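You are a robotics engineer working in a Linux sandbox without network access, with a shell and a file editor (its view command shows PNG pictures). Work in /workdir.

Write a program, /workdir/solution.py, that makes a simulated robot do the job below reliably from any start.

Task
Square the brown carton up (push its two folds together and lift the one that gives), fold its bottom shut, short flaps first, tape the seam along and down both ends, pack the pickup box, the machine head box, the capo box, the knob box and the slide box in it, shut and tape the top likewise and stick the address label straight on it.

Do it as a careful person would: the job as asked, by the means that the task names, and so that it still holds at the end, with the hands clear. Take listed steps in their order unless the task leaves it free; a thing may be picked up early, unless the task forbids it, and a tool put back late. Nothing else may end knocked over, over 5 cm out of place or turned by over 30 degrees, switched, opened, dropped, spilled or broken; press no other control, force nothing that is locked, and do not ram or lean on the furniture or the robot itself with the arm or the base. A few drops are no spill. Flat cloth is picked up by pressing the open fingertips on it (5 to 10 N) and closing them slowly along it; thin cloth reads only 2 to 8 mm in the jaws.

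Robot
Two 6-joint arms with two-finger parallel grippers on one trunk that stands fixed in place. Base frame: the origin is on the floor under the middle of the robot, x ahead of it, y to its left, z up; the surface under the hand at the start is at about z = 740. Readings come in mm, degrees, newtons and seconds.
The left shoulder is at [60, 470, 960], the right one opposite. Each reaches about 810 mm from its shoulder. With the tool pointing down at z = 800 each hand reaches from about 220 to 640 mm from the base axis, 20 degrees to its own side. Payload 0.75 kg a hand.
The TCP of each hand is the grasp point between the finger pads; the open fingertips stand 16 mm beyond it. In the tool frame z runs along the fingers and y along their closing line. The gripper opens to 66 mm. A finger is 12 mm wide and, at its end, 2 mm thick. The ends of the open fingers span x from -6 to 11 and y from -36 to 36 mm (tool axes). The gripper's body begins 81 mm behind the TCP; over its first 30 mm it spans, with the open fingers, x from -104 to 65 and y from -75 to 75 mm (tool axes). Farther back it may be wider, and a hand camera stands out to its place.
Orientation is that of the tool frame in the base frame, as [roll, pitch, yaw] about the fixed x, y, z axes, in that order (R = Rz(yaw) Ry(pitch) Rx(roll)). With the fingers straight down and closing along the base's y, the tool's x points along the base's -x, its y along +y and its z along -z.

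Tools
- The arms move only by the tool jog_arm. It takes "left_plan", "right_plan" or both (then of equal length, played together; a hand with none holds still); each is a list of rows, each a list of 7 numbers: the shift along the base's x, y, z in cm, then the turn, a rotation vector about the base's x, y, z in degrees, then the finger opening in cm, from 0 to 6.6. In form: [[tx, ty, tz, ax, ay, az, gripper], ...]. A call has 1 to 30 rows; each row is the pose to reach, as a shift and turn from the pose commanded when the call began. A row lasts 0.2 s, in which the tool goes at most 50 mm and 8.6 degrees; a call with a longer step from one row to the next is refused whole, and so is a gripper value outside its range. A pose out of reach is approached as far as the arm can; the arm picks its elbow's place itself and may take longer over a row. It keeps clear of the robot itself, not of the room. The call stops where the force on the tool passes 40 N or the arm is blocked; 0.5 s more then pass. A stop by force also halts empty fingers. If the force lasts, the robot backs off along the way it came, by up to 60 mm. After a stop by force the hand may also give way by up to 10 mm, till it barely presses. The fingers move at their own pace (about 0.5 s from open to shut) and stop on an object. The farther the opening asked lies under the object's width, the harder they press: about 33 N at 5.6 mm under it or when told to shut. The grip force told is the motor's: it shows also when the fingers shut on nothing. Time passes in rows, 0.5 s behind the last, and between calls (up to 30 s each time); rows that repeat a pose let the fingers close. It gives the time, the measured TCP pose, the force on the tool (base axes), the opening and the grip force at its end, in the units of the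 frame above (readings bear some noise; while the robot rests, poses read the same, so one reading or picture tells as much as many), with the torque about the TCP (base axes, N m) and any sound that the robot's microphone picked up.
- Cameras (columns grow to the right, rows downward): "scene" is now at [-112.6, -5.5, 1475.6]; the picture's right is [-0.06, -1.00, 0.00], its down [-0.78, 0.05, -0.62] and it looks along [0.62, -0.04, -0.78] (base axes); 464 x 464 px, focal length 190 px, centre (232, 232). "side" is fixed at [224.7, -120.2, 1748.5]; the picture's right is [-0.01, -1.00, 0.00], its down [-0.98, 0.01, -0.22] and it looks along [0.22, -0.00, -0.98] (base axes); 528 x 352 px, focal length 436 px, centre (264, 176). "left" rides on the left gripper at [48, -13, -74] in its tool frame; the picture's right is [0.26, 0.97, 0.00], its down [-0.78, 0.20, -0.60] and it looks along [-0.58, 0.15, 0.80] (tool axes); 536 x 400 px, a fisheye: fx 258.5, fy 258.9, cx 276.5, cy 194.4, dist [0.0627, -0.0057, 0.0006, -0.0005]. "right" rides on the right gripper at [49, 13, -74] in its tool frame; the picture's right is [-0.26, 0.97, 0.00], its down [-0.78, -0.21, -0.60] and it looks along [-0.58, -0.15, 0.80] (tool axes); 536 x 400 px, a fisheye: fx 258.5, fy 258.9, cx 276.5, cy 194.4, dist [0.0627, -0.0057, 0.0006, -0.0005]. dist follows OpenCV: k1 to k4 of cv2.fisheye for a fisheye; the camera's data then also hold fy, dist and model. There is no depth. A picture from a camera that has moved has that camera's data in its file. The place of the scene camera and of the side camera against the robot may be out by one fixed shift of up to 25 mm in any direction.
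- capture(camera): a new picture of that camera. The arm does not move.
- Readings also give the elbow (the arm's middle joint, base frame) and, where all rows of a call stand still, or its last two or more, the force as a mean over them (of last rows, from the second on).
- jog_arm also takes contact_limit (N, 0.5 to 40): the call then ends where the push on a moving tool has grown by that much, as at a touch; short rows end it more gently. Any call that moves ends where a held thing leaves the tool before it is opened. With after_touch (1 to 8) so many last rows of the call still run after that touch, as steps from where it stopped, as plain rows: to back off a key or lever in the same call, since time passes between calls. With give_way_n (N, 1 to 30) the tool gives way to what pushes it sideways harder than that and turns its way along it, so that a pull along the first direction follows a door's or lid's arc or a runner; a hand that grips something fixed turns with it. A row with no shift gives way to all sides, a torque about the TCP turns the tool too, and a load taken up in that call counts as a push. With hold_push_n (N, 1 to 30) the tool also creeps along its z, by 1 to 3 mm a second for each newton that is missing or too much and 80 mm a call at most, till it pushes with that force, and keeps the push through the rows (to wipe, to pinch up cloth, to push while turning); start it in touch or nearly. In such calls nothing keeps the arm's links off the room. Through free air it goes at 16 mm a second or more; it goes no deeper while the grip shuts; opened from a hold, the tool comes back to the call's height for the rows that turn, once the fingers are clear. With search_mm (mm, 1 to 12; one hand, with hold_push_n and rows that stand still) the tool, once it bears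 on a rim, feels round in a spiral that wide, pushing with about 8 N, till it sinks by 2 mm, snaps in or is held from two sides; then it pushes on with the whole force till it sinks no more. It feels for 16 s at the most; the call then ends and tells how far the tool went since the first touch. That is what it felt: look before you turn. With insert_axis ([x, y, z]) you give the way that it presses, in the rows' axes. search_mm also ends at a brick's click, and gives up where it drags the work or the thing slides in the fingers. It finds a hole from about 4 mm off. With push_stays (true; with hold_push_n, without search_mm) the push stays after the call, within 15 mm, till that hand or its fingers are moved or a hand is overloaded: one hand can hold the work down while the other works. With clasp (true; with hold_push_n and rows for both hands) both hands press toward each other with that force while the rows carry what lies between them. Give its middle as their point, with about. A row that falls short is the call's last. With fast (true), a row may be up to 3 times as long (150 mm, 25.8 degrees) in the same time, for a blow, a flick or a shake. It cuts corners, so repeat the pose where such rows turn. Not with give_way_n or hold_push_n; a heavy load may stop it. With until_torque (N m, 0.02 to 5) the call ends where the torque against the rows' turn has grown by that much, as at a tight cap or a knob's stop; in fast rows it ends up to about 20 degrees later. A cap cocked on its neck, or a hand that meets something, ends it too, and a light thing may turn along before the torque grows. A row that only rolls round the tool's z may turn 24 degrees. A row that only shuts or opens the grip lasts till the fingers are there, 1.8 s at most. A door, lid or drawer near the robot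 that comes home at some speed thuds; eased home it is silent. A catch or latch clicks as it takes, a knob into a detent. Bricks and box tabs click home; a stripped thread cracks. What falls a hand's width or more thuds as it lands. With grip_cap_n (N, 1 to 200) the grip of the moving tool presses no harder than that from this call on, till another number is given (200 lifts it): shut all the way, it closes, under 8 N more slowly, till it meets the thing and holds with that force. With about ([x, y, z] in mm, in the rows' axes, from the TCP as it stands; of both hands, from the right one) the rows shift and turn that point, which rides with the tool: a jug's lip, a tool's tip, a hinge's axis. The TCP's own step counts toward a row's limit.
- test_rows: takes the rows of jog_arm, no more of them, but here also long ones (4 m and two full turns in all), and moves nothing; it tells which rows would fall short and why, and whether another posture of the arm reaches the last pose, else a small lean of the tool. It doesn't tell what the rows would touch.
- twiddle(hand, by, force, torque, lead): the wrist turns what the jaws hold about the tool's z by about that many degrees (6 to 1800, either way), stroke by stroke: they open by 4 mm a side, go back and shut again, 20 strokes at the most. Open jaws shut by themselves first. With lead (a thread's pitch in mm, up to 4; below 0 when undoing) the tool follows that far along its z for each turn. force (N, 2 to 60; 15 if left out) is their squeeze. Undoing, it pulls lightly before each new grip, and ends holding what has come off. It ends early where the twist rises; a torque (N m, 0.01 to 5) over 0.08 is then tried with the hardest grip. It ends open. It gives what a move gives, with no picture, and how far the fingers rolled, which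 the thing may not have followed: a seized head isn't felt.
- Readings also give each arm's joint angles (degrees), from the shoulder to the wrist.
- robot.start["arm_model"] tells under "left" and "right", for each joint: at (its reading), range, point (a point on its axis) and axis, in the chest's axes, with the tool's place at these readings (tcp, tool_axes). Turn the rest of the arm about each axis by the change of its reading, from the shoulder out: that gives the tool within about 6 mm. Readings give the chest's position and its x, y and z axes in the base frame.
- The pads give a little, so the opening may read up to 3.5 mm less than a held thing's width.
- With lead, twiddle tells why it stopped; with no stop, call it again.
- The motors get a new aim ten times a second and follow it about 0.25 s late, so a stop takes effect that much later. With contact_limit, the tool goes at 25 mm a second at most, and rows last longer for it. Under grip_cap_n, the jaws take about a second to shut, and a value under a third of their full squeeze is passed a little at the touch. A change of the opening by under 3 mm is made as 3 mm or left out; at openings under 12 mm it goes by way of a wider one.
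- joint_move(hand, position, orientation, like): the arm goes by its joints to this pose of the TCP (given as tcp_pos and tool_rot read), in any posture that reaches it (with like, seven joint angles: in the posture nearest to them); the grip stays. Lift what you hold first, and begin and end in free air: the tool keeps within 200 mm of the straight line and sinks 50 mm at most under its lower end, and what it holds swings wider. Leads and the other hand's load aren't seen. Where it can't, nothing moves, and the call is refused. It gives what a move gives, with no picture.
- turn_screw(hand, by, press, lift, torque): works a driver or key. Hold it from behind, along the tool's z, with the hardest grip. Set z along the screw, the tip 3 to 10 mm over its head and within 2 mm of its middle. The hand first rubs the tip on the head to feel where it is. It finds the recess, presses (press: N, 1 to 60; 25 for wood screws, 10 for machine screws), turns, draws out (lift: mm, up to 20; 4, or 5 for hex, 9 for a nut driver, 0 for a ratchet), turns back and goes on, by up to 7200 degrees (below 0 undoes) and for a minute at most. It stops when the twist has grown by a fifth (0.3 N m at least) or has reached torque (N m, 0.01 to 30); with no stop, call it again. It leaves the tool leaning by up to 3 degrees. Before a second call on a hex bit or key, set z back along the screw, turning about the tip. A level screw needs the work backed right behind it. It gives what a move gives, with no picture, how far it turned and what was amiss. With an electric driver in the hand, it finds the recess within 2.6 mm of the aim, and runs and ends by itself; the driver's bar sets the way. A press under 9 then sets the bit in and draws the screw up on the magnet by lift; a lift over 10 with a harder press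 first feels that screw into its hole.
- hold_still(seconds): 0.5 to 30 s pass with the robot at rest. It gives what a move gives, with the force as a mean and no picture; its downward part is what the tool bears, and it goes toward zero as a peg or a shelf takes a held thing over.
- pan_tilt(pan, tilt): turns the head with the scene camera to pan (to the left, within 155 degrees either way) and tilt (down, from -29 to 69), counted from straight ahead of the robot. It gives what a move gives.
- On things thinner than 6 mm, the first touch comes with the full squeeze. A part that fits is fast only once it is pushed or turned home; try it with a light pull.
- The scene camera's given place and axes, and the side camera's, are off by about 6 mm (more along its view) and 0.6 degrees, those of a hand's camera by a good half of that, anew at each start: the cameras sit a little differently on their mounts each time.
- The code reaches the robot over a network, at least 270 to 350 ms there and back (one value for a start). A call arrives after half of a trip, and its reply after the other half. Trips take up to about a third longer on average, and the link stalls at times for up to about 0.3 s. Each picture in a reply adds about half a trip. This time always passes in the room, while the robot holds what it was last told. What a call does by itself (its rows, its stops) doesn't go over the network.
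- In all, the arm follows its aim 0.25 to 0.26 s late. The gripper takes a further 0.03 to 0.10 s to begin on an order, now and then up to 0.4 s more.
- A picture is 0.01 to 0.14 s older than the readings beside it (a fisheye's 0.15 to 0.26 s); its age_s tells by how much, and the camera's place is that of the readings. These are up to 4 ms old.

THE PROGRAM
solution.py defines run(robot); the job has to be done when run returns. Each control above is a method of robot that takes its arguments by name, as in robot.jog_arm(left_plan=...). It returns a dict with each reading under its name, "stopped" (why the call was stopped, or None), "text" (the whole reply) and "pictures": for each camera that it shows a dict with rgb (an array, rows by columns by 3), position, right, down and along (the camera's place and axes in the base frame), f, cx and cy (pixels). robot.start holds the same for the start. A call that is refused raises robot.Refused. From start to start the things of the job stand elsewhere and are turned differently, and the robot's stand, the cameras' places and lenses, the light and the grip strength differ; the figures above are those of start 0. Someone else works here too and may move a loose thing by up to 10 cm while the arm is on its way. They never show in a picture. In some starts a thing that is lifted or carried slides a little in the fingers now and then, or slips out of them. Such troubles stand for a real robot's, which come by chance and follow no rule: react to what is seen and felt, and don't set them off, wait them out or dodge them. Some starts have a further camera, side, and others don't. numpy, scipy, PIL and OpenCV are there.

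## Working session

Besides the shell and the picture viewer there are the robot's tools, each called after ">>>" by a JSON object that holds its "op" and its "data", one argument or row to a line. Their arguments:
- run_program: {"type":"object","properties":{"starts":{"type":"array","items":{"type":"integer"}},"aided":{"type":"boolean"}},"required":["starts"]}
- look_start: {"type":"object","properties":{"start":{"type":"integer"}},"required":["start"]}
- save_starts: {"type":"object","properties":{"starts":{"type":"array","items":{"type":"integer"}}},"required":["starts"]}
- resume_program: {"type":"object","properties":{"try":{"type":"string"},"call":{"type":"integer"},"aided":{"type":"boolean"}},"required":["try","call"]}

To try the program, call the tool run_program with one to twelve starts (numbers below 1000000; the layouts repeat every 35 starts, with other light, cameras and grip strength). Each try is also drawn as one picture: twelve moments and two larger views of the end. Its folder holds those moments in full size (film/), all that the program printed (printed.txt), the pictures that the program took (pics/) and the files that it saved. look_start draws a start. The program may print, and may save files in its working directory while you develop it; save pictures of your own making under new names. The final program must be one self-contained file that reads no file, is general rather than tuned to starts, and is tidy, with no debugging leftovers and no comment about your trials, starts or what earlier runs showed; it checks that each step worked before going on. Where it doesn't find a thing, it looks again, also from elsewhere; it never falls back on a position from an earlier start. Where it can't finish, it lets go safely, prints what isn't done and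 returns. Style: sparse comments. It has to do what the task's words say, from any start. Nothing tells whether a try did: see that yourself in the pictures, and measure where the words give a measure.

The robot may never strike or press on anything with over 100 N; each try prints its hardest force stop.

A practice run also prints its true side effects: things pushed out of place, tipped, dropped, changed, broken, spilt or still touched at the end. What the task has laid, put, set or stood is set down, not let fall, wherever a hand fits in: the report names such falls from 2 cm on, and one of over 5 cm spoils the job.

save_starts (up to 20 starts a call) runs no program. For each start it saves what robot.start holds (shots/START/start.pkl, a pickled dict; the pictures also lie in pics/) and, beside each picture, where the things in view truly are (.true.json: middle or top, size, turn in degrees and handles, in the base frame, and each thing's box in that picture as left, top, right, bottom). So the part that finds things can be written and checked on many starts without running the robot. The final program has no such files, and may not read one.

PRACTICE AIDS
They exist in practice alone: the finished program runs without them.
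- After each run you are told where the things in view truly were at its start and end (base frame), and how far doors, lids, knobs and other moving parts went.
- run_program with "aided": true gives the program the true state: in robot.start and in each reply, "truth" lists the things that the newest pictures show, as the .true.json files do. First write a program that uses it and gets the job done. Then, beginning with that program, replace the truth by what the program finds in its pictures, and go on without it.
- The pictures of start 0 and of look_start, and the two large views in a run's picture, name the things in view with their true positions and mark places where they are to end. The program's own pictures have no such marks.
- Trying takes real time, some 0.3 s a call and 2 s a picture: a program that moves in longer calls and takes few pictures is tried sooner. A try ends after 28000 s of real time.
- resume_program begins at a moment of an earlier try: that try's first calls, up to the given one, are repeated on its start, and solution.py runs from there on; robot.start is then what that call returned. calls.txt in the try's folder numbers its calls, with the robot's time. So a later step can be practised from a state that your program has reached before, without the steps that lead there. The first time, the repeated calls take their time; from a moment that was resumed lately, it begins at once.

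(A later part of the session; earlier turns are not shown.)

```bash
cd /workdir/dev; cat plans.py
```

```text
# ---------------------------------------------------------------- plans: ways to do a move, each a list of legs

def inside(frame, plans):
    return [[[frame @ pose for pose in leg] for leg in plan] for plan in plans]


def around(pose, xs, ys, turns):
    """Places near a pose, as (cost, pose)."""
    return [(np.hypot(x, y) / 3 + abs(yaw), place(*(pose.p + V(x, y, 0)), pose.yaw + yaw)) for x, y, yaw in product(xs, ys, turns)]


def stop_plans(flat):
    """Shut fingers stand on the table against the carton's left fold."""
    def plan(y, lean, head, roll):
        at = lambda s, z, lean: resting(V(s - LONG, y, z), pointing(head, lean, roll), 0)
        return [[at(-16, 70, lean), at(-16, 14, lean)], [at(-16, -6, lean), at(7, -6, lean)], [at(4, -5, 41)],
                [at(-25, 15, 38), at(-25, 75, 38)]]
    return inside(flat, [plan(y, lean, head, roll) for y, lean in ((-8, 32), (-8, 41), (-22, 41))
                         for head in (0, 12, 24, -12, -24) for roll in (90, -90)])


def prise_plans(flat, squeeze):
    """Open fingers push the right fold in and lift it."""
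    def plan(lean):
        at = lambda x, z: resting(V(x, 0, z), pointing(180, lean), 66)
        end = LONG + 2 * WIDE
        arc = lambda skew, more: at(LONG + 2 * WIDE * cosd(skew) - more, 2 * WIDE * sind(skew) - 6)
        return [[at(end + 16, 70), at(end + 16, 14)], [at(end + 16, -4), at(end - 18, -4)],
                [at(end - squeeze + 8, 12), at(end - squeeze, 26), arc(18, squeeze), arc(30, squeeze - 12), arc(42, 20)],
                [arc(skew, 14) for skew in (56, 70, 85)], [arc(60, 0), arc(40, -10), arc(30, -40)]]
    return inside(flat, [plan(lean) for lean in (49, 45, 53)])


def cradle_plans(tube, skew):
    """Open fingers take the upper right edge, bring it upright and bear down on it."""
    def plan(head, roll):
        def at(angle, deep, down=0.0):
            R = pointing(180 + head, min(55, 90 - angle / 2), roll)
            return tip(V(LONG + 163 * cosd(angle), 0, CARD + 163 * sind(angle) - down) + R[:, 2] * deep, R)
        arc = [at(angle, 24, max(0, angle - 50) * 0.15) for angle in np.linspace(min(skew + 8, 88), 90, 5)]
        return [[at(skew, -30) + EZ * 50, at(skew, -25)], [at(skew, 15), *arc], [arc[-1] + V(6, 0, -12)],
                [arc[-1] + V(x, 0, z) for x, z in ((12, 1), (24, 13), (66, 44))]]
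    return inside(tube, [plan(head, roll) for head in (0, 8, -8) for roll in (90, -90)])


def crease_plans(tube):
    """Shut fingers fold the left short flap in, which then keeps the tube square. They slide down it, which steadies the tube."""
    def plan(head, lean):
        R = pointing(head, lean)
        at = lambda a, r=55, z=92: tip(V(-LONG + r * sind(a) - 7 * cosd(a), 4 - HIGH / 2 - r * cosd(a) - 7 * sind(a), z), R)
        fold = [at(-15), at(10), at(35), at(60, 57, 88), at(80, 62, 80), at(105, 66, 70)]
        return [[at(-25) + V(-35, 0, 60), at(-25) - EX * 15], fold, [at(80, 62, 80), at(40), at(5), at(-25) + V(-35, 0, 60)]]
    return inside(tube, [plan(head, lean) for lean in (68, 64, 60) for head in (55, 48, 63)])


def swing_way(carton, goal, swerve=np.zeros(3)):
    """The carton's middle on its way, just clear of the table, till its rim is at a goal."""
    start, end = (rim @ Pose((0, 0, -HIGH / 2)) for rim in (carton.rim, goal))
    corners = start.inv() @ carton.faces().reshape(-1, 3)
    level = lambda pose: Pose(V(*pose.p[:2], TABLE + 17 - (corners @ pose.R[2]).min()) + swerve, pose.R)
    return [start, start + EZ * 25, *(level(start.toward(end, t)) for t in (0.25, 0.5, 0.75)), end + EZ * 24, end + EZ * 10, end]


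def swing_plans(carton, goal, swerve=np.zeros(3)):
    """Pinch the carton's upper or far long flap and carry it by that."""
    start, *carry, end = swing_way(carton, goal, swerve)

    def plan(slant, side, pitch):
        hold = Pose((WIDE * cosd(carton.skew), WIDE * sind(carton.skew), HIGH / 2 + 50),
                    axes(V(-sind(slant), 0, -cosd(slant)), y=EY * side))
        grip = start @ hold.turned(-EX * pitch, hold.p)
        return [[grip @ Pose((0, 0, -62 / cosd(slant / 1.3)))], [grip], [pose @ hold for pose in carry], [end @ hold],
                [end @ (hold + EZ * 75)]]
    return [plan(slant * side, side, pitch) for pitch in (0, 10) for slant in (0, 18, 30, -16) for side in (1, -1)]


def short_flap_plans(rim, last=95):
    """The upper of two open fingers folds the left short flap."""
    def plan(lean, roll):
        at = lambda a: finger(on_flap(0, a, 66 * cosd(lean) - 1, 20, 3), pointing(0, lean, roll), EZ)
        return [[at(-20) + EZ * 70, at(-20)], [at(a) for a in (0, 20, 40, 60, 78, last)], [at(60), at(20) + V(-30, 0, 25)]]
    return inside(rim, [plan(lean, roll) for lean in (42, 38, 34) for roll in (90, -90)])


def wedge_plans(rim):
    """Open fingers fold the right short flap, then hold both down from the gap between them."""
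    def plan(head, y):
        R = pointing(head, 0)
        at = lambda a: tip(on_flap(1, a, 66, y, 3) - EX * 34, R)
        return [[at(-24) + EZ * 45, at(-24)], [at(a) for a in (0, 20, 40, 60, 75, 90)],
                [tip(V(x, y, z), R) for x, z in ((12, -11), (-14, -13), (-3, -27))]]
    return inside(rim, [plan(head, 44) for head in (90, -90)])


def near_flap_plans(rim, angle):
    """One of two open fingers folds the near long flap and bears down on it."""
    def plan(head, lean):
        at = lambda a, r, roll: finger(on_flap(2, a, r, -80), Rx(roll) @ pointing(head, lean), EY)
        fold = [at(*key) for key in ((0, 66, 0), (20, 69, 5), (40, 71, 10), (60, 71, 15), (75, 69, 20), (90, 66, 24))]
        return [[at(angle - 28, 64, 0) + V(-45, 0, 25), at(angle - 28, 64, 0)], fold + [fold[-1] - EZ * 17],
                [fold[-1] + V(0, -15, 75)]]
    return inside(rim, [plan(head, lean) for head in (0, -10, 10, -20) for lean in (45, 38, 52)])


def far_flap_plans(rim, angle):
    """Shut fingers draw the far long flap down."""
    def plan(head, lean):
        R = pointing(head, lean, head - 90)
        at = lambda a: tip(on_flap(3, a, 62, -60, 6), R)
        return [[tip(V(-30, 110 - angle, 100), R), at(angle - 30)], [at(a) for a in (0, 20, 40, 60, 75, 90)] + [at(90) - EZ * 10],
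                [at(70), at(35) + EZ * 20, tip(V(20, 70, 110), R)]]
    return inside(rim, [plan(head, lean) for head, lean in ((130, 25), (125, 30), (120, 35), (145, 25), (160, 30))])


def span_plans(rim):
    """Open fingers press both long flaps down across the seam."""
    def plan(head, lean, roll):
        at = lambda z: tip(V(-30, 0, z), pointing(head, lean, roll))
        return [[at(100), at(72)], [at(30), at(-25)], [at(45)]]
    return inside(rim, [plan(head, lean, roll) for roll in (0, 180) for lean in (45, 38, 52) for head in (0, -10, 10)])


def steady_plans(rim):
    """Fingertips bear on the carton's top beside the gun's way."""
    def plan(x, head, lean, roll):
        at = lambda z: tip(V(x, 60, z), pointing(head, lean, roll))
        return [[at(45)], [at(-10)], [at(-26)], [at(60)]]
    return inside(rim, [plan(x, head, lean, roll) for roll in (0, 180, 90, -90) for x in (-60, -30, -90)
                        for head in (-50, -35, -65) for lean in (50, 42, 57)])


def tape_plans(rim, hold):
    """The roller goes up the right end wall, along the seam and down the left one, the gun tilted as far as may be."""
    def plan(tilt):
        legs = [[(165, 45, 15), (165, -52, 15), (140, -52, 15)], [(96, -52, 15), (96, -34, 15)],
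                [(96, -5, 15), (116, 4, 15), (124, 14, 15), (121, 22, 15), (111, 21, 15), (106, 3, 15), (32, 3, 12)],
                [(-40, 3, -12), (-100, 3, -38), (-122, 3, tilt + 7), (-132, 3, tilt), (-122, 0, tilt)],
                [(-112, -4, tilt), (-110, -18, tilt), (-107, -38, tilt)], [(-150, -40, tilt + 5), (-180, 0, -30), (-190, 85, 0)]]
        return [[gun_at(*key) @ hold for key in leg] for leg in legs]
    return inside(rim, [plan(tilt) for tilt in (-67, -63, -58, -52)])


def clasp_way(start, end, quarter):
    """The point between the hands, as they move the carton and turn it by a quarter or not at all."""
    high = TABLE + 166
    heights = [start.p[2] + 18, high - 8, high, high, high, high - 25, end.p[2] + 15] if quarter else [start.p[2] + 8] * 7
    return [Pose(V(*(start.p + (end.p - start.p) * t)[:2], z), Rz(start.yaw + wrap(end.yaw - start.yaw) * t) @ Rx(-quarter * t))
            for t, z in zip((0, 0, 0.1, 0.3, 0.5, 0.7, 0.9, 1, 1), (start.p[2], *heights, end.p[2]))]


def clasp_plans(arm, start, end, quarter):
    """One hand's part in moving the carton between two hands that press on its end walls."""
    first, *carry, last = clasp_way(start, end, quarter)

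    def plan(slant, bias, roll):
        up = Rx(bias + quarter / 2) @ EZ
        R = axes(EX * arm.side * cosd(slant) - up * sind(slant), x=-up) @ Rz(roll)
        hand = lambda off: tip(-EX * arm.side * (LONG + 2 + off + 3 * sind(slant)), R)
        return [[first @ hand(30) + EZ * 40, first @ hand(18)], [first @ hand(-6)], [pose @ hand(-6) for pose in carry],
                [last @ hand(-6)], [last @ hand(25), last @ hand(50) + EZ * 30]]
    return [plan(slant, bias, roll) for bias in (0, 15, -15, 28, -28) for slant in ((46, 52) if quarter else (40, 32, 25))
            for roll in (90, -90)]


def spread_plans(arm, rim, angle):
    """Each hand bends one long flap outward from within."""
    k, heads, leans = (3, (0, -12, 12), (33, 38, 28)) if arm.side > 0 else (2, (90, 105, 120), (22, 30, 15))

    def plan(head, lean, roll):
        at = lambda a: tip(on_flap(k, a, 66, -20, -4), pointing(head, lean, roll))
        return [[at(angle + 13) + EZ * 60, at(angle + 13)], [at(a) for a in (-2, -16, -30, -45)], [at(-25), at(-8) + EZ * 45]]
    return inside(rim, [plan(head, lean, roll) for roll in (0, 180, 90, -90) for lean in leans for head in heads
                        if roll != 180 or k == 2])


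def drag_plans(arm, start, end, xs):
    """Fingertips press on the flat carton and take it along."""
    way = [start.toward(end, t) for t in (0.25, 0.5, 0.75, 1)]

    def plan(spot, head, lean, roll):
        R = pointing(heading((start @ spot + end @ spot) / 2 - arm.shoulder) + head, lean, roll)
        at = lambda frame, z: tip(frame @ spot + EZ * z, R)
        lag = 7 * unit(end @ spot - start @ spot + EZ * 1e-6)
        return [[at(start, 75), at(start, 13)], [at(frame, 13) + lag for frame in way], [at(end, 0), at(end, 75)]]
    return [plan(V(x, y, 9), head, lean, roll) for y in (0, 40) for x in xs
            for lean in (8, 16, 24, 33, 42, 49) for head in (0, 30, -30) for roll in (0, 180)]


def box_holds(size, packing=False):
    """Ways to take a box across its width, the plainest first, as the tool in the box's frame."""
    most = min(16, size[0] / 2 - 18)
    if packing:
        keys = [(lean, 180, -most) for lean in (0, 10, 18)]
    else:
        keys = [(lean, roll, 8 * sind(lean)) for lean in (0, 14, 28, 40) for roll in (0, 180)]
        keys += [(lean, roll, x) for lean in (0, 20) for roll in (0, 180) for x in (most, -most)]
        keys += [(40, 0, -most / 2), (45, 0, -most / 2), (45, 180, -most / 2), (50, 0, -most / 2), (48, 0, 16 - size[0] / 2)]
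    return [place(0, 0, 0, end) @ tip(V(x, 0, size[2] / 2 - 17), pointing(0, lean, roll))
            for lean, roll, x in keys for end in (0, 180)]


def rake_plans(arm, box, size, hook, out):
    """Shut fingers draw a far box against a direction: by the far edge of one end, which also turns it, or by its top."""
    x, y, _ = box.R.T @ out

    def plan(end, head, lean):
        R = pointing(heading(box.p - arm.shoulder) + head, lean)
        point = box @ V(end * (size[0] / 2 - (11 if hook else 18)), np.sign(y) * (size[1] / 2 if hook else 4 * abs(y)), size[2] / 2)
        at = lambda ahead, z: tip(point + out * ahead + EZ * z, R)
        first, depth = (24, -8) if hook else (4, -5)
        return [[at(first, 75), at(first, 20)], [at(first, depth)], [at(first - 68, depth)], [at(first - 62, 70)]]
    ends = [end for end in (-np.sign(x), np.sign(x)) if end * x < 0.3]
    return [plan(end, head, lean) for end in ends for lean in (42, 47, 51, 35, 29, 23) for head in (0, 12, -12, 30)
            if abs(y) > 0.5 or not hook]


def over(tool, height, tilt):
    """A pose above another; a tilt on the way keeps the wrist from passing through its straight."""
    return tool.turned(unit(np.cross(EZ, tool.R[:, 2])) * tilt * height / 150, tool.p) + EZ * height


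def hoists(gun):
    """The gun tips head down as it rises, its head just over the table, so that its weight can't turn it in the fingers.
    A swing about the head keeps the wrist from passing through its straight."""
    head = V(152, -50, -29)
    return [[gun @ Pose(head + V(-back * draw, 0, z), Rz(swing * min(1, pitch / 22)) @ Ry(pitch)) @ Pose(-head)
             for pitch, back, z in ((0, 0, 4), (10, 0, 5), (22, 12, 5), (40, 40, 5), (60, 90, 5), (62, 110, 55))]
            for swing, draw in ((12, 1), (24, 1), (36, 1), (0, 2.2), (24, 2.2), (-12, 1), (-28, 1))]


def gun_plans(gun):
    """Where the wrist can't roll as far as the handle asks, the fingers take it askew and turn it."""
    def plans(lean, tilt, skew):
        turned, hold = gun.turned(EZ * skew, gun @ HANDLE), Pose(HANDLE, pointing(0, lean, 180))
        return [[[over(turned @ hold, z, tilt) for z in (100, 50)], [turned @ hold + EZ * 2], [pose @ hold for pose in way]]
                for way in hoists(turned)]
    return sum((plans(lean, tilt, skew) for skew in (0, 8, -8, 16) for lean in (48, 44, 53) for tilt in (0, 20, -20)), [])


def label_holds():
    return [tip(V(17 - LABEL[0] / 2, 0, 0), pointing(0, 63, roll) @ Ry(skew))
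            for skew in (0, 15, -15, 30, -30) for roll in (90, -90)]


def label_spot(rim, arm):
    """The label's place on the near long flap, turned as a hand brings it."""
    return rim @ place(0, -WIDE / 2, CARD / 2, 90 - 90 * arm.side)


def peel_plan(label, hold):
    at = lambda back, z: label @ (hold + V(-back, 0, z))
    return [[at(70, 50), at(40, 3)], [at(0, 3)], [at(10, 6), at(60, 20), at(105, 40), at(115, 130)]]


def lay_plan(spot, hold):
    """The drooping label meets the carton with its free end first."""
    at = lambda ahead, z: spot @ (hold + V(ahead, 0, z))
    return [[at(27, 110), at(27, 80)], [at(27, 64), at(18, 50), at(8, 32), at(2, 16), at(0, 6)], [at(-18, 11), at(-50, 16), at(-90, 70)]]


def dab_plans(spot, xs):
    """Shut fingertips press the label down, a strip at a time; a wipe would drag the carton along."""
    def plan(head, lean, roll):
        at = lambda x, z: tip(V(x, 0, z), pointing(head, lean, roll))
        return [[at(xs[0] + 25, 70), at(xs[0], 25)], [at(x, z) for x in xs for z in (12, -8, 12)][:-1], [at(xs[-1], 70)]]
    return inside(spot, [plan(head, lean, roll) for head in (150, 180, 120) for lean in (30, 20, 40) for roll in (0, 90, -90)])
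```

```bash
cd /workdir/dev; cat eyes.py; cat rp.py
```

```text
# ---------------------------------------------------------------- finding the things

CARTON_VOTES, FINGER_VOTES = votes([BROWN], (BARE, PALE)), votes([DARK, HIDDEN], range(DARK))
LABEL_VOTES, GUN_VOTES = votes([PALE], (BARE, DARK, BROWN, ORANGE)), votes([RED, ORANGE])
BOX_KINDS = dict(zip(BOXES, (DARK, RED, BLUE, YELLOW, GREEN)))
# The looks of things: their parts as (faces, votes).
FLAT = [(Carton(Pose((-WIDE, 0, 0)), skew=2).skin(), CARTON_VOTES)]
GUN = [(np.vstack([drum(ROLL, 53.6, 49), cuboid((129, 20, 30)) + V(-90, -18, -1)]), GUN_VOTES)]
HELD_GUN = [(np.vstack([GUN[0][0], place(107, -13, 0, -61.3) @ cuboid((106, 1, 48)), drum(ROLLER, 11, 48)]),
             votes([RED, ORANGE, BROWN], (BARE, PALE)))]
STICKER = [(cuboid(LABEL)[:1], LABEL_VOTES)]
DISPENSER = STICKER + [(cuboid(FEEDER) + V(26, 0, -FEEDER[2] / 2), votes([DARK]))]
FINGERTIP = np.array([(-1.5, 0, 16), (8.7, 0.2, 16), (14.8, 15.5, -16), (-12.2, 2.7, -16)])
GRID = np.dstack(np.meshgrid(np.arange(150.0, 900, 5), np.arange(-950.0, 700, 5), [0.0], indexing="ij"))
CAMERAS = ("scene", "side", "left", "right")
# How far the cameras' mounts, and the arms' joints and feet, may be off.
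ERRORS = np.r_[[12, 12, 12, .5, .5, .5] * 2, [1.5, 1.5, 1.5, .25, .25, .25] * 2, [.8, .8, .8, 2.5, 2.5, 2.5, 4, 4, 4] * 2]


def slid(pose, x):
    return pose @ place(x[0], x[1], 0, x[2])


def posed(pose, parts):
    return [(pose @ faces, vote) for faces, vote in parts]


def box_looks(name, size, behind=(BARE,)):
    return [(cuboid(size), votes([BOX_KINDS[name]], behind))]


def both_fingers(points, opening):
    return np.array([(points + EY * opening / 2) * V(1, side, 1) for side in (1, -1)])


def cells(points):
    return (points[..., 1::-1] - GRID[0, 0, 1::-1]) / 5


def charted(chart, points):
    return sample(chart.astype(np.uint8), cells(points)) > 0


def patch(points):
    """The convex part of the map that some points span."""
    return cv2.fillPoly(np.zeros(GRID.shape[:2], np.uint8), [cv2.convexHull(np.round(cells(points)).astype(np.int32))], 1) > 0


def tally(views, vote, z):
    """A map of the table: the mean vote of the views on each point at a height."""
    total, count = 0.0, 0.5
    for view in views:
        kind = sample(view.kind + 1, view.project(GRID + EZ * z))
        total = total + np.r_[0, vote][kind]
        count = count + ((kind > 0) & (kind != HIDDEN + 1))
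    return total / count


def empty(views, points):
    """Which points some view looks through to the bare table."""
    bare = lambda view: cv2.erode((view.kind == BARE).astype(np.uint8), np.ones((3, 3)))
    return sum(sample(bare(view), view.project(points)) for view in views) > len(views) // 12


def peaks(chart, size, among):
    """The places on a map that stand out as blobs of a size, the clearest first."""
    chart = ndimage.gaussian_filter(chart, size / 25) - ndimage.gaussian_filter(np.maximum(chart, 0), size / 7)
    tops = among & (chart == ndimage.maximum_filter(chart, int(size / 8)))
    return GRID[tops][np.argsort(-chart[tops])]


class Match:
    """Where a thing was found, and how much of its outline the pictures bear out and belie."""

    def __init__(self, thing, met, missed):
        self.thing, self.met, self.missed = thing, met, missed
        self.score, self.share = met - missed, met / (met + missed + 1)


def best(matches):
    return max(matches, key=lambda match: match.score, default=Match(None, 0, 0))


def locate(parts, guesses, views, reaches=(16, 9, 5, 3, 3)):
    """The best match of a thing that rests on something, from some first guesses."""
    def match(guess, reaches):
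        x, met, missed = fit(lambda x: posed(slid(guess, x), parts), V(25, 25, 15), views, reaches)
        return Match(slid(guess, x), met, missed)
    if len(guesses) > 1:
        cover = lambda guess: sum(view.cover(*part) for view in views for part in posed(guess, parts))
        guesses = sorted(guesses, key=cover, reverse=True)[:max(2, len(guesses) // 3)]
        guesses = [best(match(guess, reaches[:-1]) for guess in guesses).thing]
    return match(guesses[0], reaches)


def in_hand(parts, tool, hold, views, spread):
    """How a held thing has settled between the fingers: the tool in its frame."""
    moved = lambda x: hold @ Pose(x[:3], turn(x[3:])).inv()
    x, met, missed = fit(lambda x: posed(tool @ moved(x).inv(), parts), spread, views, (16, 12, 9, 5, 3, 3))
    return Match(moved(x), met, missed)


def printed(box, size, views):
    """Whether a box's top shows white print on black, as no shadow does."""
    top = box @ (np.array([list(product(np.linspace(-0.4, 0.4, 20), np.linspace(-0.4, 0.4, 10), [0.5]))]) * size)
    shares = (np.bincount(sample(view.kind + 1, view.project(top))[0], minlength=11)[1:] / 200 for view in views)
    return any(share[PALE] > 0.08 and share[DARK:].sum() > 0.3 and share[PALE:].sum() > 0.85 for share in shares)


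def varied(carton, x):
    return Carton(slid(carton.frame, x), carton.standing, np.clip(carton.skew + x[3], 1, 130), carton.flaps + x[4:], carton.floored)


def leeway(carton):
    """How far the carton's place, skew and flaps may differ from what is expected."""
    return V(20, 20, 8, 1e-3 if carton.floored else 5, *[12 if carton.skew > 60 else 1e-3] * 4)


def match_carton(carton, views):
    x, met, missed = fit(lambda x: [(varied(carton, x).skin(), CARTON_VOTES)], leeway(carton), views, (16, 10, 6, 4, 3, 3))
    return Match(varied(carton, x), met, missed)


def brown_covered(carton, views):
    skin = carton.skin()
    return sum(view.cover(skin, CARTON_VOTES) / (np.count_nonzero(view.kind == BROWN) + 3000) for view in views)


def grope_for_carton(carton, views):
    """A first guess at a carton that is far from what was expected."""
    merit = lambda x: brown_covered(varied(carton, x), views) - np.abs(x).sum() / 5000
    x, steps = np.zeros(8), np.diag([30, 30, 8, 12, 15, 15, 15, 15])
    for span in (4, 4, 3, 2):
        for k in range(8):
            if leeway(varied(carton, x))[k] > 1:
                tries = [x + steps[k] * n for n in range(-2 * span, 2 * span + 1) if k > 2 or abs(n) <= span]
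                x = max((y for y in tries if np.all(np.abs(carton.flaps + y[4:] - 30) < 75)), key=merit, default=x)
        steps = steps * 0.7
    return varied(carton, x)


class Eyes:
    def __init__(self, rig):
        self.rig, self.room, self.arms = rig, rig.room, {arm.name: arm for arm in rig.arms}
        pictures = rig.robot.start["pictures"]
        self.tints = {name: table_tint(picture["rgb"]) for name, picture in pictures.items()}
        self.fixed = [name for name in CAMERAS[:2] if name in pictures]
        self.lens = {name: arm.raw.inv() @ V(*pictures[name]["position"]) for name, arm in self.arms.items()}
        self.mounts, self.errors = {name: Pose() for name in CAMERAS}, np.zeros(len(ERRORS))
        self.nominal = dict(self.mounts)
        self.boxes, self.sizes, self.ways = {}, dict(BOXES), {}
        self.carton = self.last_seen = self.label = self.gun = self.top = self.free = None
        self.aside = np.zeros(3)

    # -- cameras

    def see(self, *names):
        views = []
        for name in names or (*self.fixed, *self.arms):
            view = View(name, self.rig.robot.capture(camera=name)["pictures"][name], self.tints[name])
            fingers, arm = (), self.arms.get(name)
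            if arm:
                view.q, view.opening, view.tool = arm.q_now, arm.width, arm.raw
                fingers = arm.now @ both_fingers(FINGER, arm.width)
            self.seat(view)
            view.hide(np.vstack([other.balls(other.q_now)[:11 if other is arm else None] for other in self.rig.arms]), fingers)
            if self.top is not None:
                self.hide_floor(view)
            views.append(view)
        return views

    def hide_floor(self, view):
        ground = view.ground()
        view.kind[(view.kind == BROWN) & (ground[..., 0] < 420) & ~charted(self.top, ground)] = HIDDEN

    def seat(self, view):
        view.pose = view.given @ self.mounts[view.name]
        if view.name in self.arms:
            arm = self.arms[view.name]
            view.pose = arm.true(view.q) @ arm.fk(view.q).inv() @ view.pose

    def facing(self, arm, eye, target, roll):
        """The tool pose that puts a hand's camera at a point, with the target clear of the fingers."""
        sight = Pose(self.lens[arm.name], axes(V(-0.3, 0.08 * arm.side, 0.95), x=EX))
        return Pose(eye, axes(target - eye, x=-EZ) @ Rz(roll)) @ sight.inv()

    def aim(self, arm, target, eyes):
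        rolls = (0, 30, -30, 60, -60, 90, -90, 135, -135, 180)
        self.rig.begin(arm, [[[self.facing(arm, eye, target, roll)]] for eye in eyes for roll in rolls], 66)

    def stand_back(self, *arms):
        for arm in arms or self.rig.arms:
            eye = (V(340, 240, 1090) if arm.side > 0 else V(330, -560, 1130)) + self.aside
            if np.linalg.norm(arm.aim @ self.lens[arm.name] - eye) > 45 or arm.grip < 66:
                self.aim(arm, WORK.p + EZ * 90, [eye, eye + V(-30, 30 * arm.side, 20)])

    def lost(self, name):
        """The next look will be from elsewhere."""
        self.aside = Rz(self.rig.dice.uniform(0, 360)) @ V(70, 0, 0)
        return Mishap(f"the {name} isn't to be seen")

    # -- the survey

    def survey(self):
        """Find the things, the errors of the arms and cameras, and the free room."""
        self.room.update(low=(Pose((500, 0, 760)), (600, 2000, 200)), tall=(Pose((850, 0, 870)), (440, 2000, 280)))
        self.stand_back()
        for _ in range(3):
            views = self.see()
            self.find_table(views[:len(self.fixed)])
            flat = best(self.search(FLAT, TABLE, 260, views[:len(self.fixed)], range(-120, 60, 30), reaches=(12, 8, 5, 3))).thing
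            for arm in self.rig.arms:
                far = V(470, 170, TABLE) if arm.side > 0 else V(520, -560, TABLE)
                near, between, last = (flat.p + (far - flat.p) * share for share in (0.1, 0.5, 0.9))
                views += self.tour(arm, [near, between if arm.side > 0 else (flat.p + V(450, 100, TABLE)) / 2, last])
                self.stand_back(arm)
            if self.take_stock(views, flat):
                del self.room["low"], self.room["tall"]
                return
        raise Trouble("not all things of the job are to be seen")

    def tour(self, arm, targets):
        """Pictures from a hand in many postures."""
        low, high = (V(200, -40, 990), V(500, 380, 1130)) if arm.side > 0 else (V(200, -620, 990), V(520, -60, 1130))
        other, dice, views = self.rig.other(arm), self.rig.dice, []
        for _ in range(400):
            eye, target = dice.uniform(low, high), targets[len(views) % len(targets)]
            if len(views) < 9 and np.linalg.norm(eye - target) < 480:
                pose = self.facing(arm, eye, target, 100 * len(views) + dice.uniform(-40, 40))
                cost, _, path = self.rig.choose(arm, [[[pose]]], (), other.balls(other.q))
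                if cost < 8:
                    self.rig.travel(arm, path[0], 66)
                    views += self.see(arm.name)
        return views

    def find_table(self, views):
        bare = ndimage.binary_opening(tally(views, votes([BARE], ()), TABLE) > 0.3, iterations=2)
        patches = ndimage.label(bare)[0]
        large = bare & (np.bincount(patches.ravel())[patches] > 300)
        if not large.any():
            raise Trouble("the table isn't to be seen")
        self.top = patch(GRID[large])

    def search(self, parts, z, size, views, yaws, anchor=np.zeros(3), among=True, count=1, reaches=(16, 9, 5, 3, 3)):
        """Matches of a thing all over the table. Its first part has a blob of some size at the anchor."""
        spots = peaks(tally(views, parts[0][1], z + anchor[2]), size, self.top & among)[:count]
        return [locate(parts, [place(*spot[:2], z, yaw) @ Pose(-anchor * V(1, 1, 0)) for yaw in yaws], views, reaches) for spot in spots]

    def find_mount(self, views):
        """Where a hand's camera sits against its fingertips."""
        views = [copy(view) for view in views]

        def model(x):
            for view in views:
                view.pose = view.tool.inv() @ view.given @ Pose(x[:3], turn(x[3:]))
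            return [(both_fingers(FINGERTIP, views[0].opening), FINGER_VOTES)]
        x = fit(model, V(5, 5, 5, .15, .15, .15), views, (9, 5, 3, 2, 1))[0]
        return Pose(x[:3], turn(x[3:]))

    def calibrate(self, views, things, reaches):
        """Fit the errors of the cameras and arms together with the places of some things, each a (pose, parts)."""
        def model(x):
            for name, k in zip(CAMERAS, range(0, 24, 6)):
                self.mounts[name] = self.nominal[name] @ Pose(x[k:k + 3], turn(x[k + 3:k + 6]))
            for arm, k in zip(self.rig.arms, (24, 33)):
                arm.offset, arm.shift = x[k:k + 6], x[k + 6:k + 9]
            for view in views:
                self.seat(view)
            return sum((posed(slid(pose, x[42 + 3 * k:]), parts) for k, (pose, parts) in enumerate(things)), [])
        x, met, missed = fit(model, np.r_[ERRORS, [20, 20, 5] * len(things)], views, reaches,
                             np.r_[self.errors, [0, 0, 0] * len(things)])
        self.errors = x[:42]
        return Match([slid(thing[0], x[42 + 3 * k:]) for k, thing in enumerate(things)], met, missed)

    def take_stock(self, views, flat):
        for name in self.arms:
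            self.nominal[name] = self.find_mount([view for view in views if view.name == name][::2])
        for attempt in range(6):
            self.errors = ERRORS * self.rig.dice.normal(size=len(ERRORS)) * min(attempt, 0.8)
            match = self.calibrate(views, [(flat, FLAT)], (70, 50, 35, 20, 12, 8, 4))
            if match.share > 0.87:
                break
        else:
            return False
        flat, = match.thing
        self.find_table(views)
        self.carton = self.last_seen = Carton(flat @ Pose((-WIDE, 0, 0)), skew=2)
        self.expect()
        found = [self.search_gun(views), self.search_label(views)]
        if min(match.share for match in found) < 0.5:
            return False
        self.put_gun(found[0].thing)
        self.put_label(found[1].thing)
        found += [self.search_box(name, BOXES[name], views) for name in BOXES]
        if min(match.share for match in found) < 0.5:
            return False
        looks = [FLAT, GUN, STICKER] + [box_looks(name, size) for name, size in BOXES.items()]
        whole = self.calibrate(views, list(zip([flat] + [match.thing for match in found], looks)), (10, 5, 3, 3))
        flat, gun, label, *boxes = whole.thing
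        self.expect(frame=flat @ Pose((-WIDE, 0, 0)))
        self.put_gun(gun)
        self.put_label(label)
        for name, box in zip(BOXES, boxes):
            self.put_box(name, box)
        log('stock', round(whole.share, 2), [(round(m.met), round(m.missed)) for m in found])
        if whole.share > 0.75:
            self.map_clutter(views)
        return whole.share > 0.75

    def map_clutter(self, views):
        """All that isn't seen to be empty, and is none of the job's things, is to be kept off."""
        top = ndimage.binary_erosion(self.top, iterations=3)
        self.free = top & (empty(views, GRID + EZ * TABLE) | self.under(("carton", "gun", "feeder", *BOXES), 24))
        solid, points = ndimage.binary_opening(top & ~self.free)[::2, ::2], [np.zeros((1, 3))]
        for height in range(5, 280, 10):
            level = GRID[::2, ::2] + EZ * (TABLE + height)
            solid = solid & ~empty(views, level)
            points.append(level[ndimage.binary_opening(solid, np.ones((2, 2)))])
        self.room.clutter = cKDTree(np.vstack(points))

    def under(self, names, margin):
        """The part of the map that some of the room's blocks stand on."""
        return np.any([np.all(np.abs(pose.inv() @ GRID)[..., :2] < np.divide(size, 2)[:2] + margin, axis=2)
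                       for name, (pose, size) in self.room.items() if name.startswith(names)], axis=0)

    def besides(self, *names):
        region = ndimage.binary_erosion(self.top, iterations=3) if self.free is None else ndimage.binary_dilation(self.free, iterations=4)
        return region & ~self.under(names, 5)

    # -- the gun and the label

    def put_gun(self, gun):
        self.gun = gun
        self.room.update({"gun": (gun @ Pose(ROLL), (108, 108, 58)), "gun handle": (gun @ Pose((0, -35, 0)), (310, 58, 40))})

    def search_gun(self, views):
        return best(self.search(GUN, TABLE + 29, 110, views, range(0, 360, 30), ROLL + EZ * 20, self.besides("feeder"), 3))

    def look_at_gun(self):
        views = self.see(*self.fixed, "right")
        match = locate(GUN, [self.gun], views)
        if match.share < 0.7:
            match = best([match, self.search_gun(views)])
        check('gun', match)
        if match.share < 0.55:
            raise self.lost("tape gun")
        self.put_gun(match.thing)
        return self.gun

    def gun_in_hand(self, arm, hold, views=None):
        views = views or self.see()
        slipped = lambda angle: in_hand(HELD_GUN, arm.now, hold @ Pose(R=Ry(angle)), views, V(6, 2, 6, 2.5, 8, 2.5))
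        match = slipped(0)
        if match.share < 0.6:
            match = best([match, *map(slipped, (-20, 20, -40, 40, -60, 60))])
        check('gun', Match(arm.now @ match.thing.inv(), match.met, match.missed), hold.gap(match.thing))
        return match.thing if match.share > 0.5 else hold

    def put_label(self, label):
        self.label = label
        self.room["feeder"] = (label @ Pose((14, 0, -37)), (142, 120, 76))

    def search_label(self, views):
        match = best(self.search(DISPENSER, TABLE + FEEDER[2], 90, views, range(-90, 91, 30), among=self.besides("gun"), count=6))
        return locate(STICKER, [match.thing], views, (5, 3, 3)) if match.thing else match

    def look_at_label(self):
        views = self.see()
        match = locate(STICKER, [self.label], views)
        if match.share < 0.6:
            match = best([match, self.search_label(views)])
        check('label', match)
        if match.share < 0.5:
            raise self.lost("label")
        self.put_label(match.thing)
        return self.label

    def label_on_feeder(self):
        match = locate(STICKER, [self.label], self.see(), (5, 3, 3))
        check('label', match, 0)
        return match.share > 0.6 and match.met > 15

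    def label_on_carton(self, spot):
        match = locate(STICKER, [spot], self.see())
        check('label', match, (spot.inv() @ match.thing).p, (spot.inv() @ match.thing).yaw)
        return match.share > 0.5

    # -- the boxes

    def put_box(self, name, box):
        self.boxes[name] = place(*box.p[:2], TABLE + self.sizes[name][2] / 2, box.yaw)
        self.room[name] = (self.boxes[name], self.sizes[name])

    def search_box(self, name, size, views, among=True):
        dark = BOX_KINDS[name] == DARK
        among = among & self.besides("feeder", "gun", *(other for other in self.boxes if dark and other != name))
        matches = self.search(box_looks(name, size), TABLE + size[2] / 2, BOXES[name][0], views, range(0, 180, 30),
                              EZ * size[2] / 4, among, 20 if dark else 3)
        return best(match for match in matches if not dark or printed(match.thing, size, views) or match.share > 0.9)

    def find_box(self, name, views, reach=0, least=4):
        """Whether a box is where it was, or else within some reach of that place on any of its sides."""
        size, last = self.sizes[name], self.boxes[name]
        match = locate(box_looks(name, size), [last], views)
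        doubtful = match.missed > 0.4 * match.met + 3
        for order in ([0, 1, 2], [0, 2, 1], [1, 2, 0]) if doubtful and reach else ():
            other = self.search_box(name, BOXES[name][order], views, np.linalg.norm((GRID - last.p)[..., :2], axis=2) < reach)
            if other.share > 0.6 and other.score > max(least, 1.15 * match.score):
                match, size = other, BOXES[name][order]
        check(name, match, size)
        if doubtful and not reach:
            return False
        if match.share > 0.55 and match.met > 4:
            self.sizes[name] = size
            self.put_box(name, match.thing)
        return match.share > 0.55 or match.missed < 3

    def look_at_boxes(self, views=None):
        views = views or self.see()
        for name in [name for name in reversed(BOXES) if name in self.boxes and not self.find_box(name, views)]:
            views = self.hunt(name)
            if not any(self.find_box(name, views, reach) for reach in (160, np.inf)):
                raise self.lost(name)

    def hunt(self, name):
        """Pictures from both sides of the place where a box was."""
        target, views = self.boxes[name].p, []
        self.stand_back()
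        for arm in self.rig.arms:
            eyes = [target + unit(arm.shoulder - target) * V(far, far, 0) + self.aside + EZ * 330 for far in (100, 180, 260, 340)]
            with suppress(Mishap):
                self.aim(arm, target, eyes)
                views += self.see(arm.name)
            self.stand_back(arm)
        return views + self.see()

    def look_at_box(self, name, arm):
        return self.boxes[name] if self.find_box(name, self.see(*self.fixed, arm.name), 160, 18) else None

    def box_in_hand(self, name, arm, hold):
        match = in_hand(box_looks(name, self.sizes[name], (BARE, BROWN)), arm.now, hold, self.see(*self.fixed, arm.name),
                        V(8, 1, 8, 1.5, 8, 1.5))
        check(name, Match(arm.now @ match.thing.inv(), match.met, match.missed), hold.gap(match.thing))
        return match.thing if match.share > 0.7 and match.met > 12 else hold

    # -- the carton

    def expect(self, **state):
        self.carton = self.carton.but(**state)
        self.ways[self.carton.standing] = self.carton
        self.room["carton"] = self.carton.block()

    def search_carton(self, way, views):
        """A first guess at the carton anywhere on the table, lying or standing in some way."""
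        spot = peaks(tally(views, CARTON_VOTES, TABLE + 80), 240, self.top)[0]
        frame = way.frame + (spot - way.block()[0].p) * V(1, 1, 0)
        return max((way.but(frame=frame.turned(EZ * yaw, spot)) for yaw in range(-90, 91, 15)),
                   key=lambda guess: brown_covered(guess, views))

    def look_at_carton(self, views=None):
        views = views or self.see()
        match = match_carton(self.carton, views)
        for k, guess in enumerate((self.carton, self.last_seen, *self.ways.values())):
            if match.share < (0.9 if k < 2 else 0.78):
                other = match_carton(grope_for_carton(guess if k < 2 else self.search_carton(guess, views), views), views)
                gain = brown_covered(other.thing, views) - brown_covered(match.thing, views)
                log('    alt', k, round(gain, 3), round(other.share, 2), round(match.share, 2))
                match = other if gain > 0.015 and other.share > match.share - 0.03 else match
        check('carton', match, views)
        if match.share < 0.6:
            raise self.lost("carton")
        self.carton = self.last_seen = match.thing
        self.expect()
        return self.carton

    def seam_taped(self):
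        """Whether the flaps lie shut with tape along the seam, and whether tape shows on both end walls."""
        views = self.see()
        carton = self.look_at_carton(views)
        strips = [(EZ, [(x + dx, y, 2) for dx in range(-20, 21, 5) for y in (-10, 10)]) for x in (-95, -45, 0, 45, 95)]
        strips += [(EX * end, [(end * (LONG + 2), y, z) for y in range(-12, 13, 4) for z in (-15, -20, -25)]) for end in (1, -1)]

        def contrast(view, points):
            """How much more orange a strip is than the card on both sides of it."""
            colour = sample(view.colour, view.project(carton.frame @ (points + EY * V(0, -50, 50)[:, None, None]))) + 1e-3
            strip, *sides = np.median(np.log(colour[..., 0] / colour[..., 2]), axis=1)
            return strip - max(sides)
        shown = [max((contrast(view, points) for view in views if unit(carton.frame.inv() @ view.pose.p - points[0]) @ normal > 0.15),
                     default=0) for normal, points in strips]
        log('TAPE', [round(float(s), 2) for s in shown], carton.flaps)
        return carton.flaps[2:].min() > 68 and min(shown[:5]) > 0.22, min(shown[5:]) > 0.09
# offline replay helpers
import sys,glob,pickle,json,runpy,base64,os,numpy as np,cv2
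from PIL import Image
os.chdir('/tmp/dry')
G=runpy.run_path('/tmp/dry/solution.py')['run'].__globals__; globals().update(G)
class Replay:
    Refused=Exception
    def __init__(s,name):
        s.run=sorted(glob.glob('/workdir/runs/'+name+'*'))[0]; f=open(s.run+'/looks.pkl','rb'); L=[]
        while True:
            try: L.append(pickle.load(f))
            except EOFError: break
        P=sorted(glob.glob(s.run+'/pics/*.png'),key=lambda p:(int(p.split('/')[-1].split('_')[0]),p)); P=[p for p in P if '/000_' not in p]
        s.L={l[0]:(*l[1:],p) for l,p in zip(L[::-1],P[::-1])}; s.start={}
    def job(s,ck):
        G['CKPT']=base64.b64encode(open(f'{s.run}/ck_{ck}.pkl','rb').read()); s.J=restore(s); return s.J
    def capture(s,camera):
        c,R,T,p=s.L[s.at]; d=json.load(open(p[:-3]+'json')); d['rgb']=np.array(Image.open(p).convert('RGB'))
        return {'pictures':{c:d}}
    def views(s,*ns):
        out=[]; s.T={}
        for n in ns:
            s.at=n; c,R,T,p=s.L[n]
            if R:
                for a in s.J.rig.arms: a.read(R); a.q=a.q_now
            s.T.update({t['name']:t for t in T or []}); out+=s.J.eyes.see(c)
        return out
    def batch(s,n):
        ns=[n]
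        while ns[0]-1 in s.L and s.L[ns[0]-1][0] not in [s.L[k][0] for k in ns]: ns.insert(0,ns[0]-1)
        return s.views(*ns)
PAL=np.array([(60,110,70),(150,110,60),(255,140,0),(220,0,0),(255,255,0),(0,80,255),(0,255,0),(235,235,235),(20,20,20),(120,0,140)],np.uint8)
def draw(views,shapes=(),at=None,half=110,kinds=True,size=400,both=False):
    rows=[]
    for mode in ((0,1) if both else (int(kinds),)):
      ims=[]
      for v in views:
        im=PAL[v.kind] if mode else np.clip(v.colour*np.array([90,110,85]),0,255).astype(np.uint8)
        c=v.project(at) if at is not None else np.array(im.shape[1::-1])/2; h=half*(v.zoom(at) if at is not None else 1); k=size/2/h
        M=np.array([[k,0,size/2-k*c[0]],[0,k,size/2-k*c[1]]]); im=cv2.warpAffine(im,M,(size,size),flags=cv2.INTER_NEAREST if mode else cv2.INTER_CUBIC)
        for faces,col in zip(shapes,[(0,255,255),(255,0,255),(255,255,255)]):
            p,al=edge_points(faces); px=(v.project(p-al/2)-c)*k+size/2; m=np.zeros((size,size),np.uint8)
            for poly in px.reshape(len(faces),-1,2): cv2.fillPoly(m,[np.round(poly).astype(np.int32)],1)
            cv2.drawContours(im,cv2.findContours(m,cv2.RETR_LIST,cv2.CHAIN_APPROX_NONE)[0],-1,col,1)
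        ims.append(im)
      rows.append(np.hstack(ims))
    Image.fromarray(np.vstack(rows)).save('/workdir/v/a.png')
```

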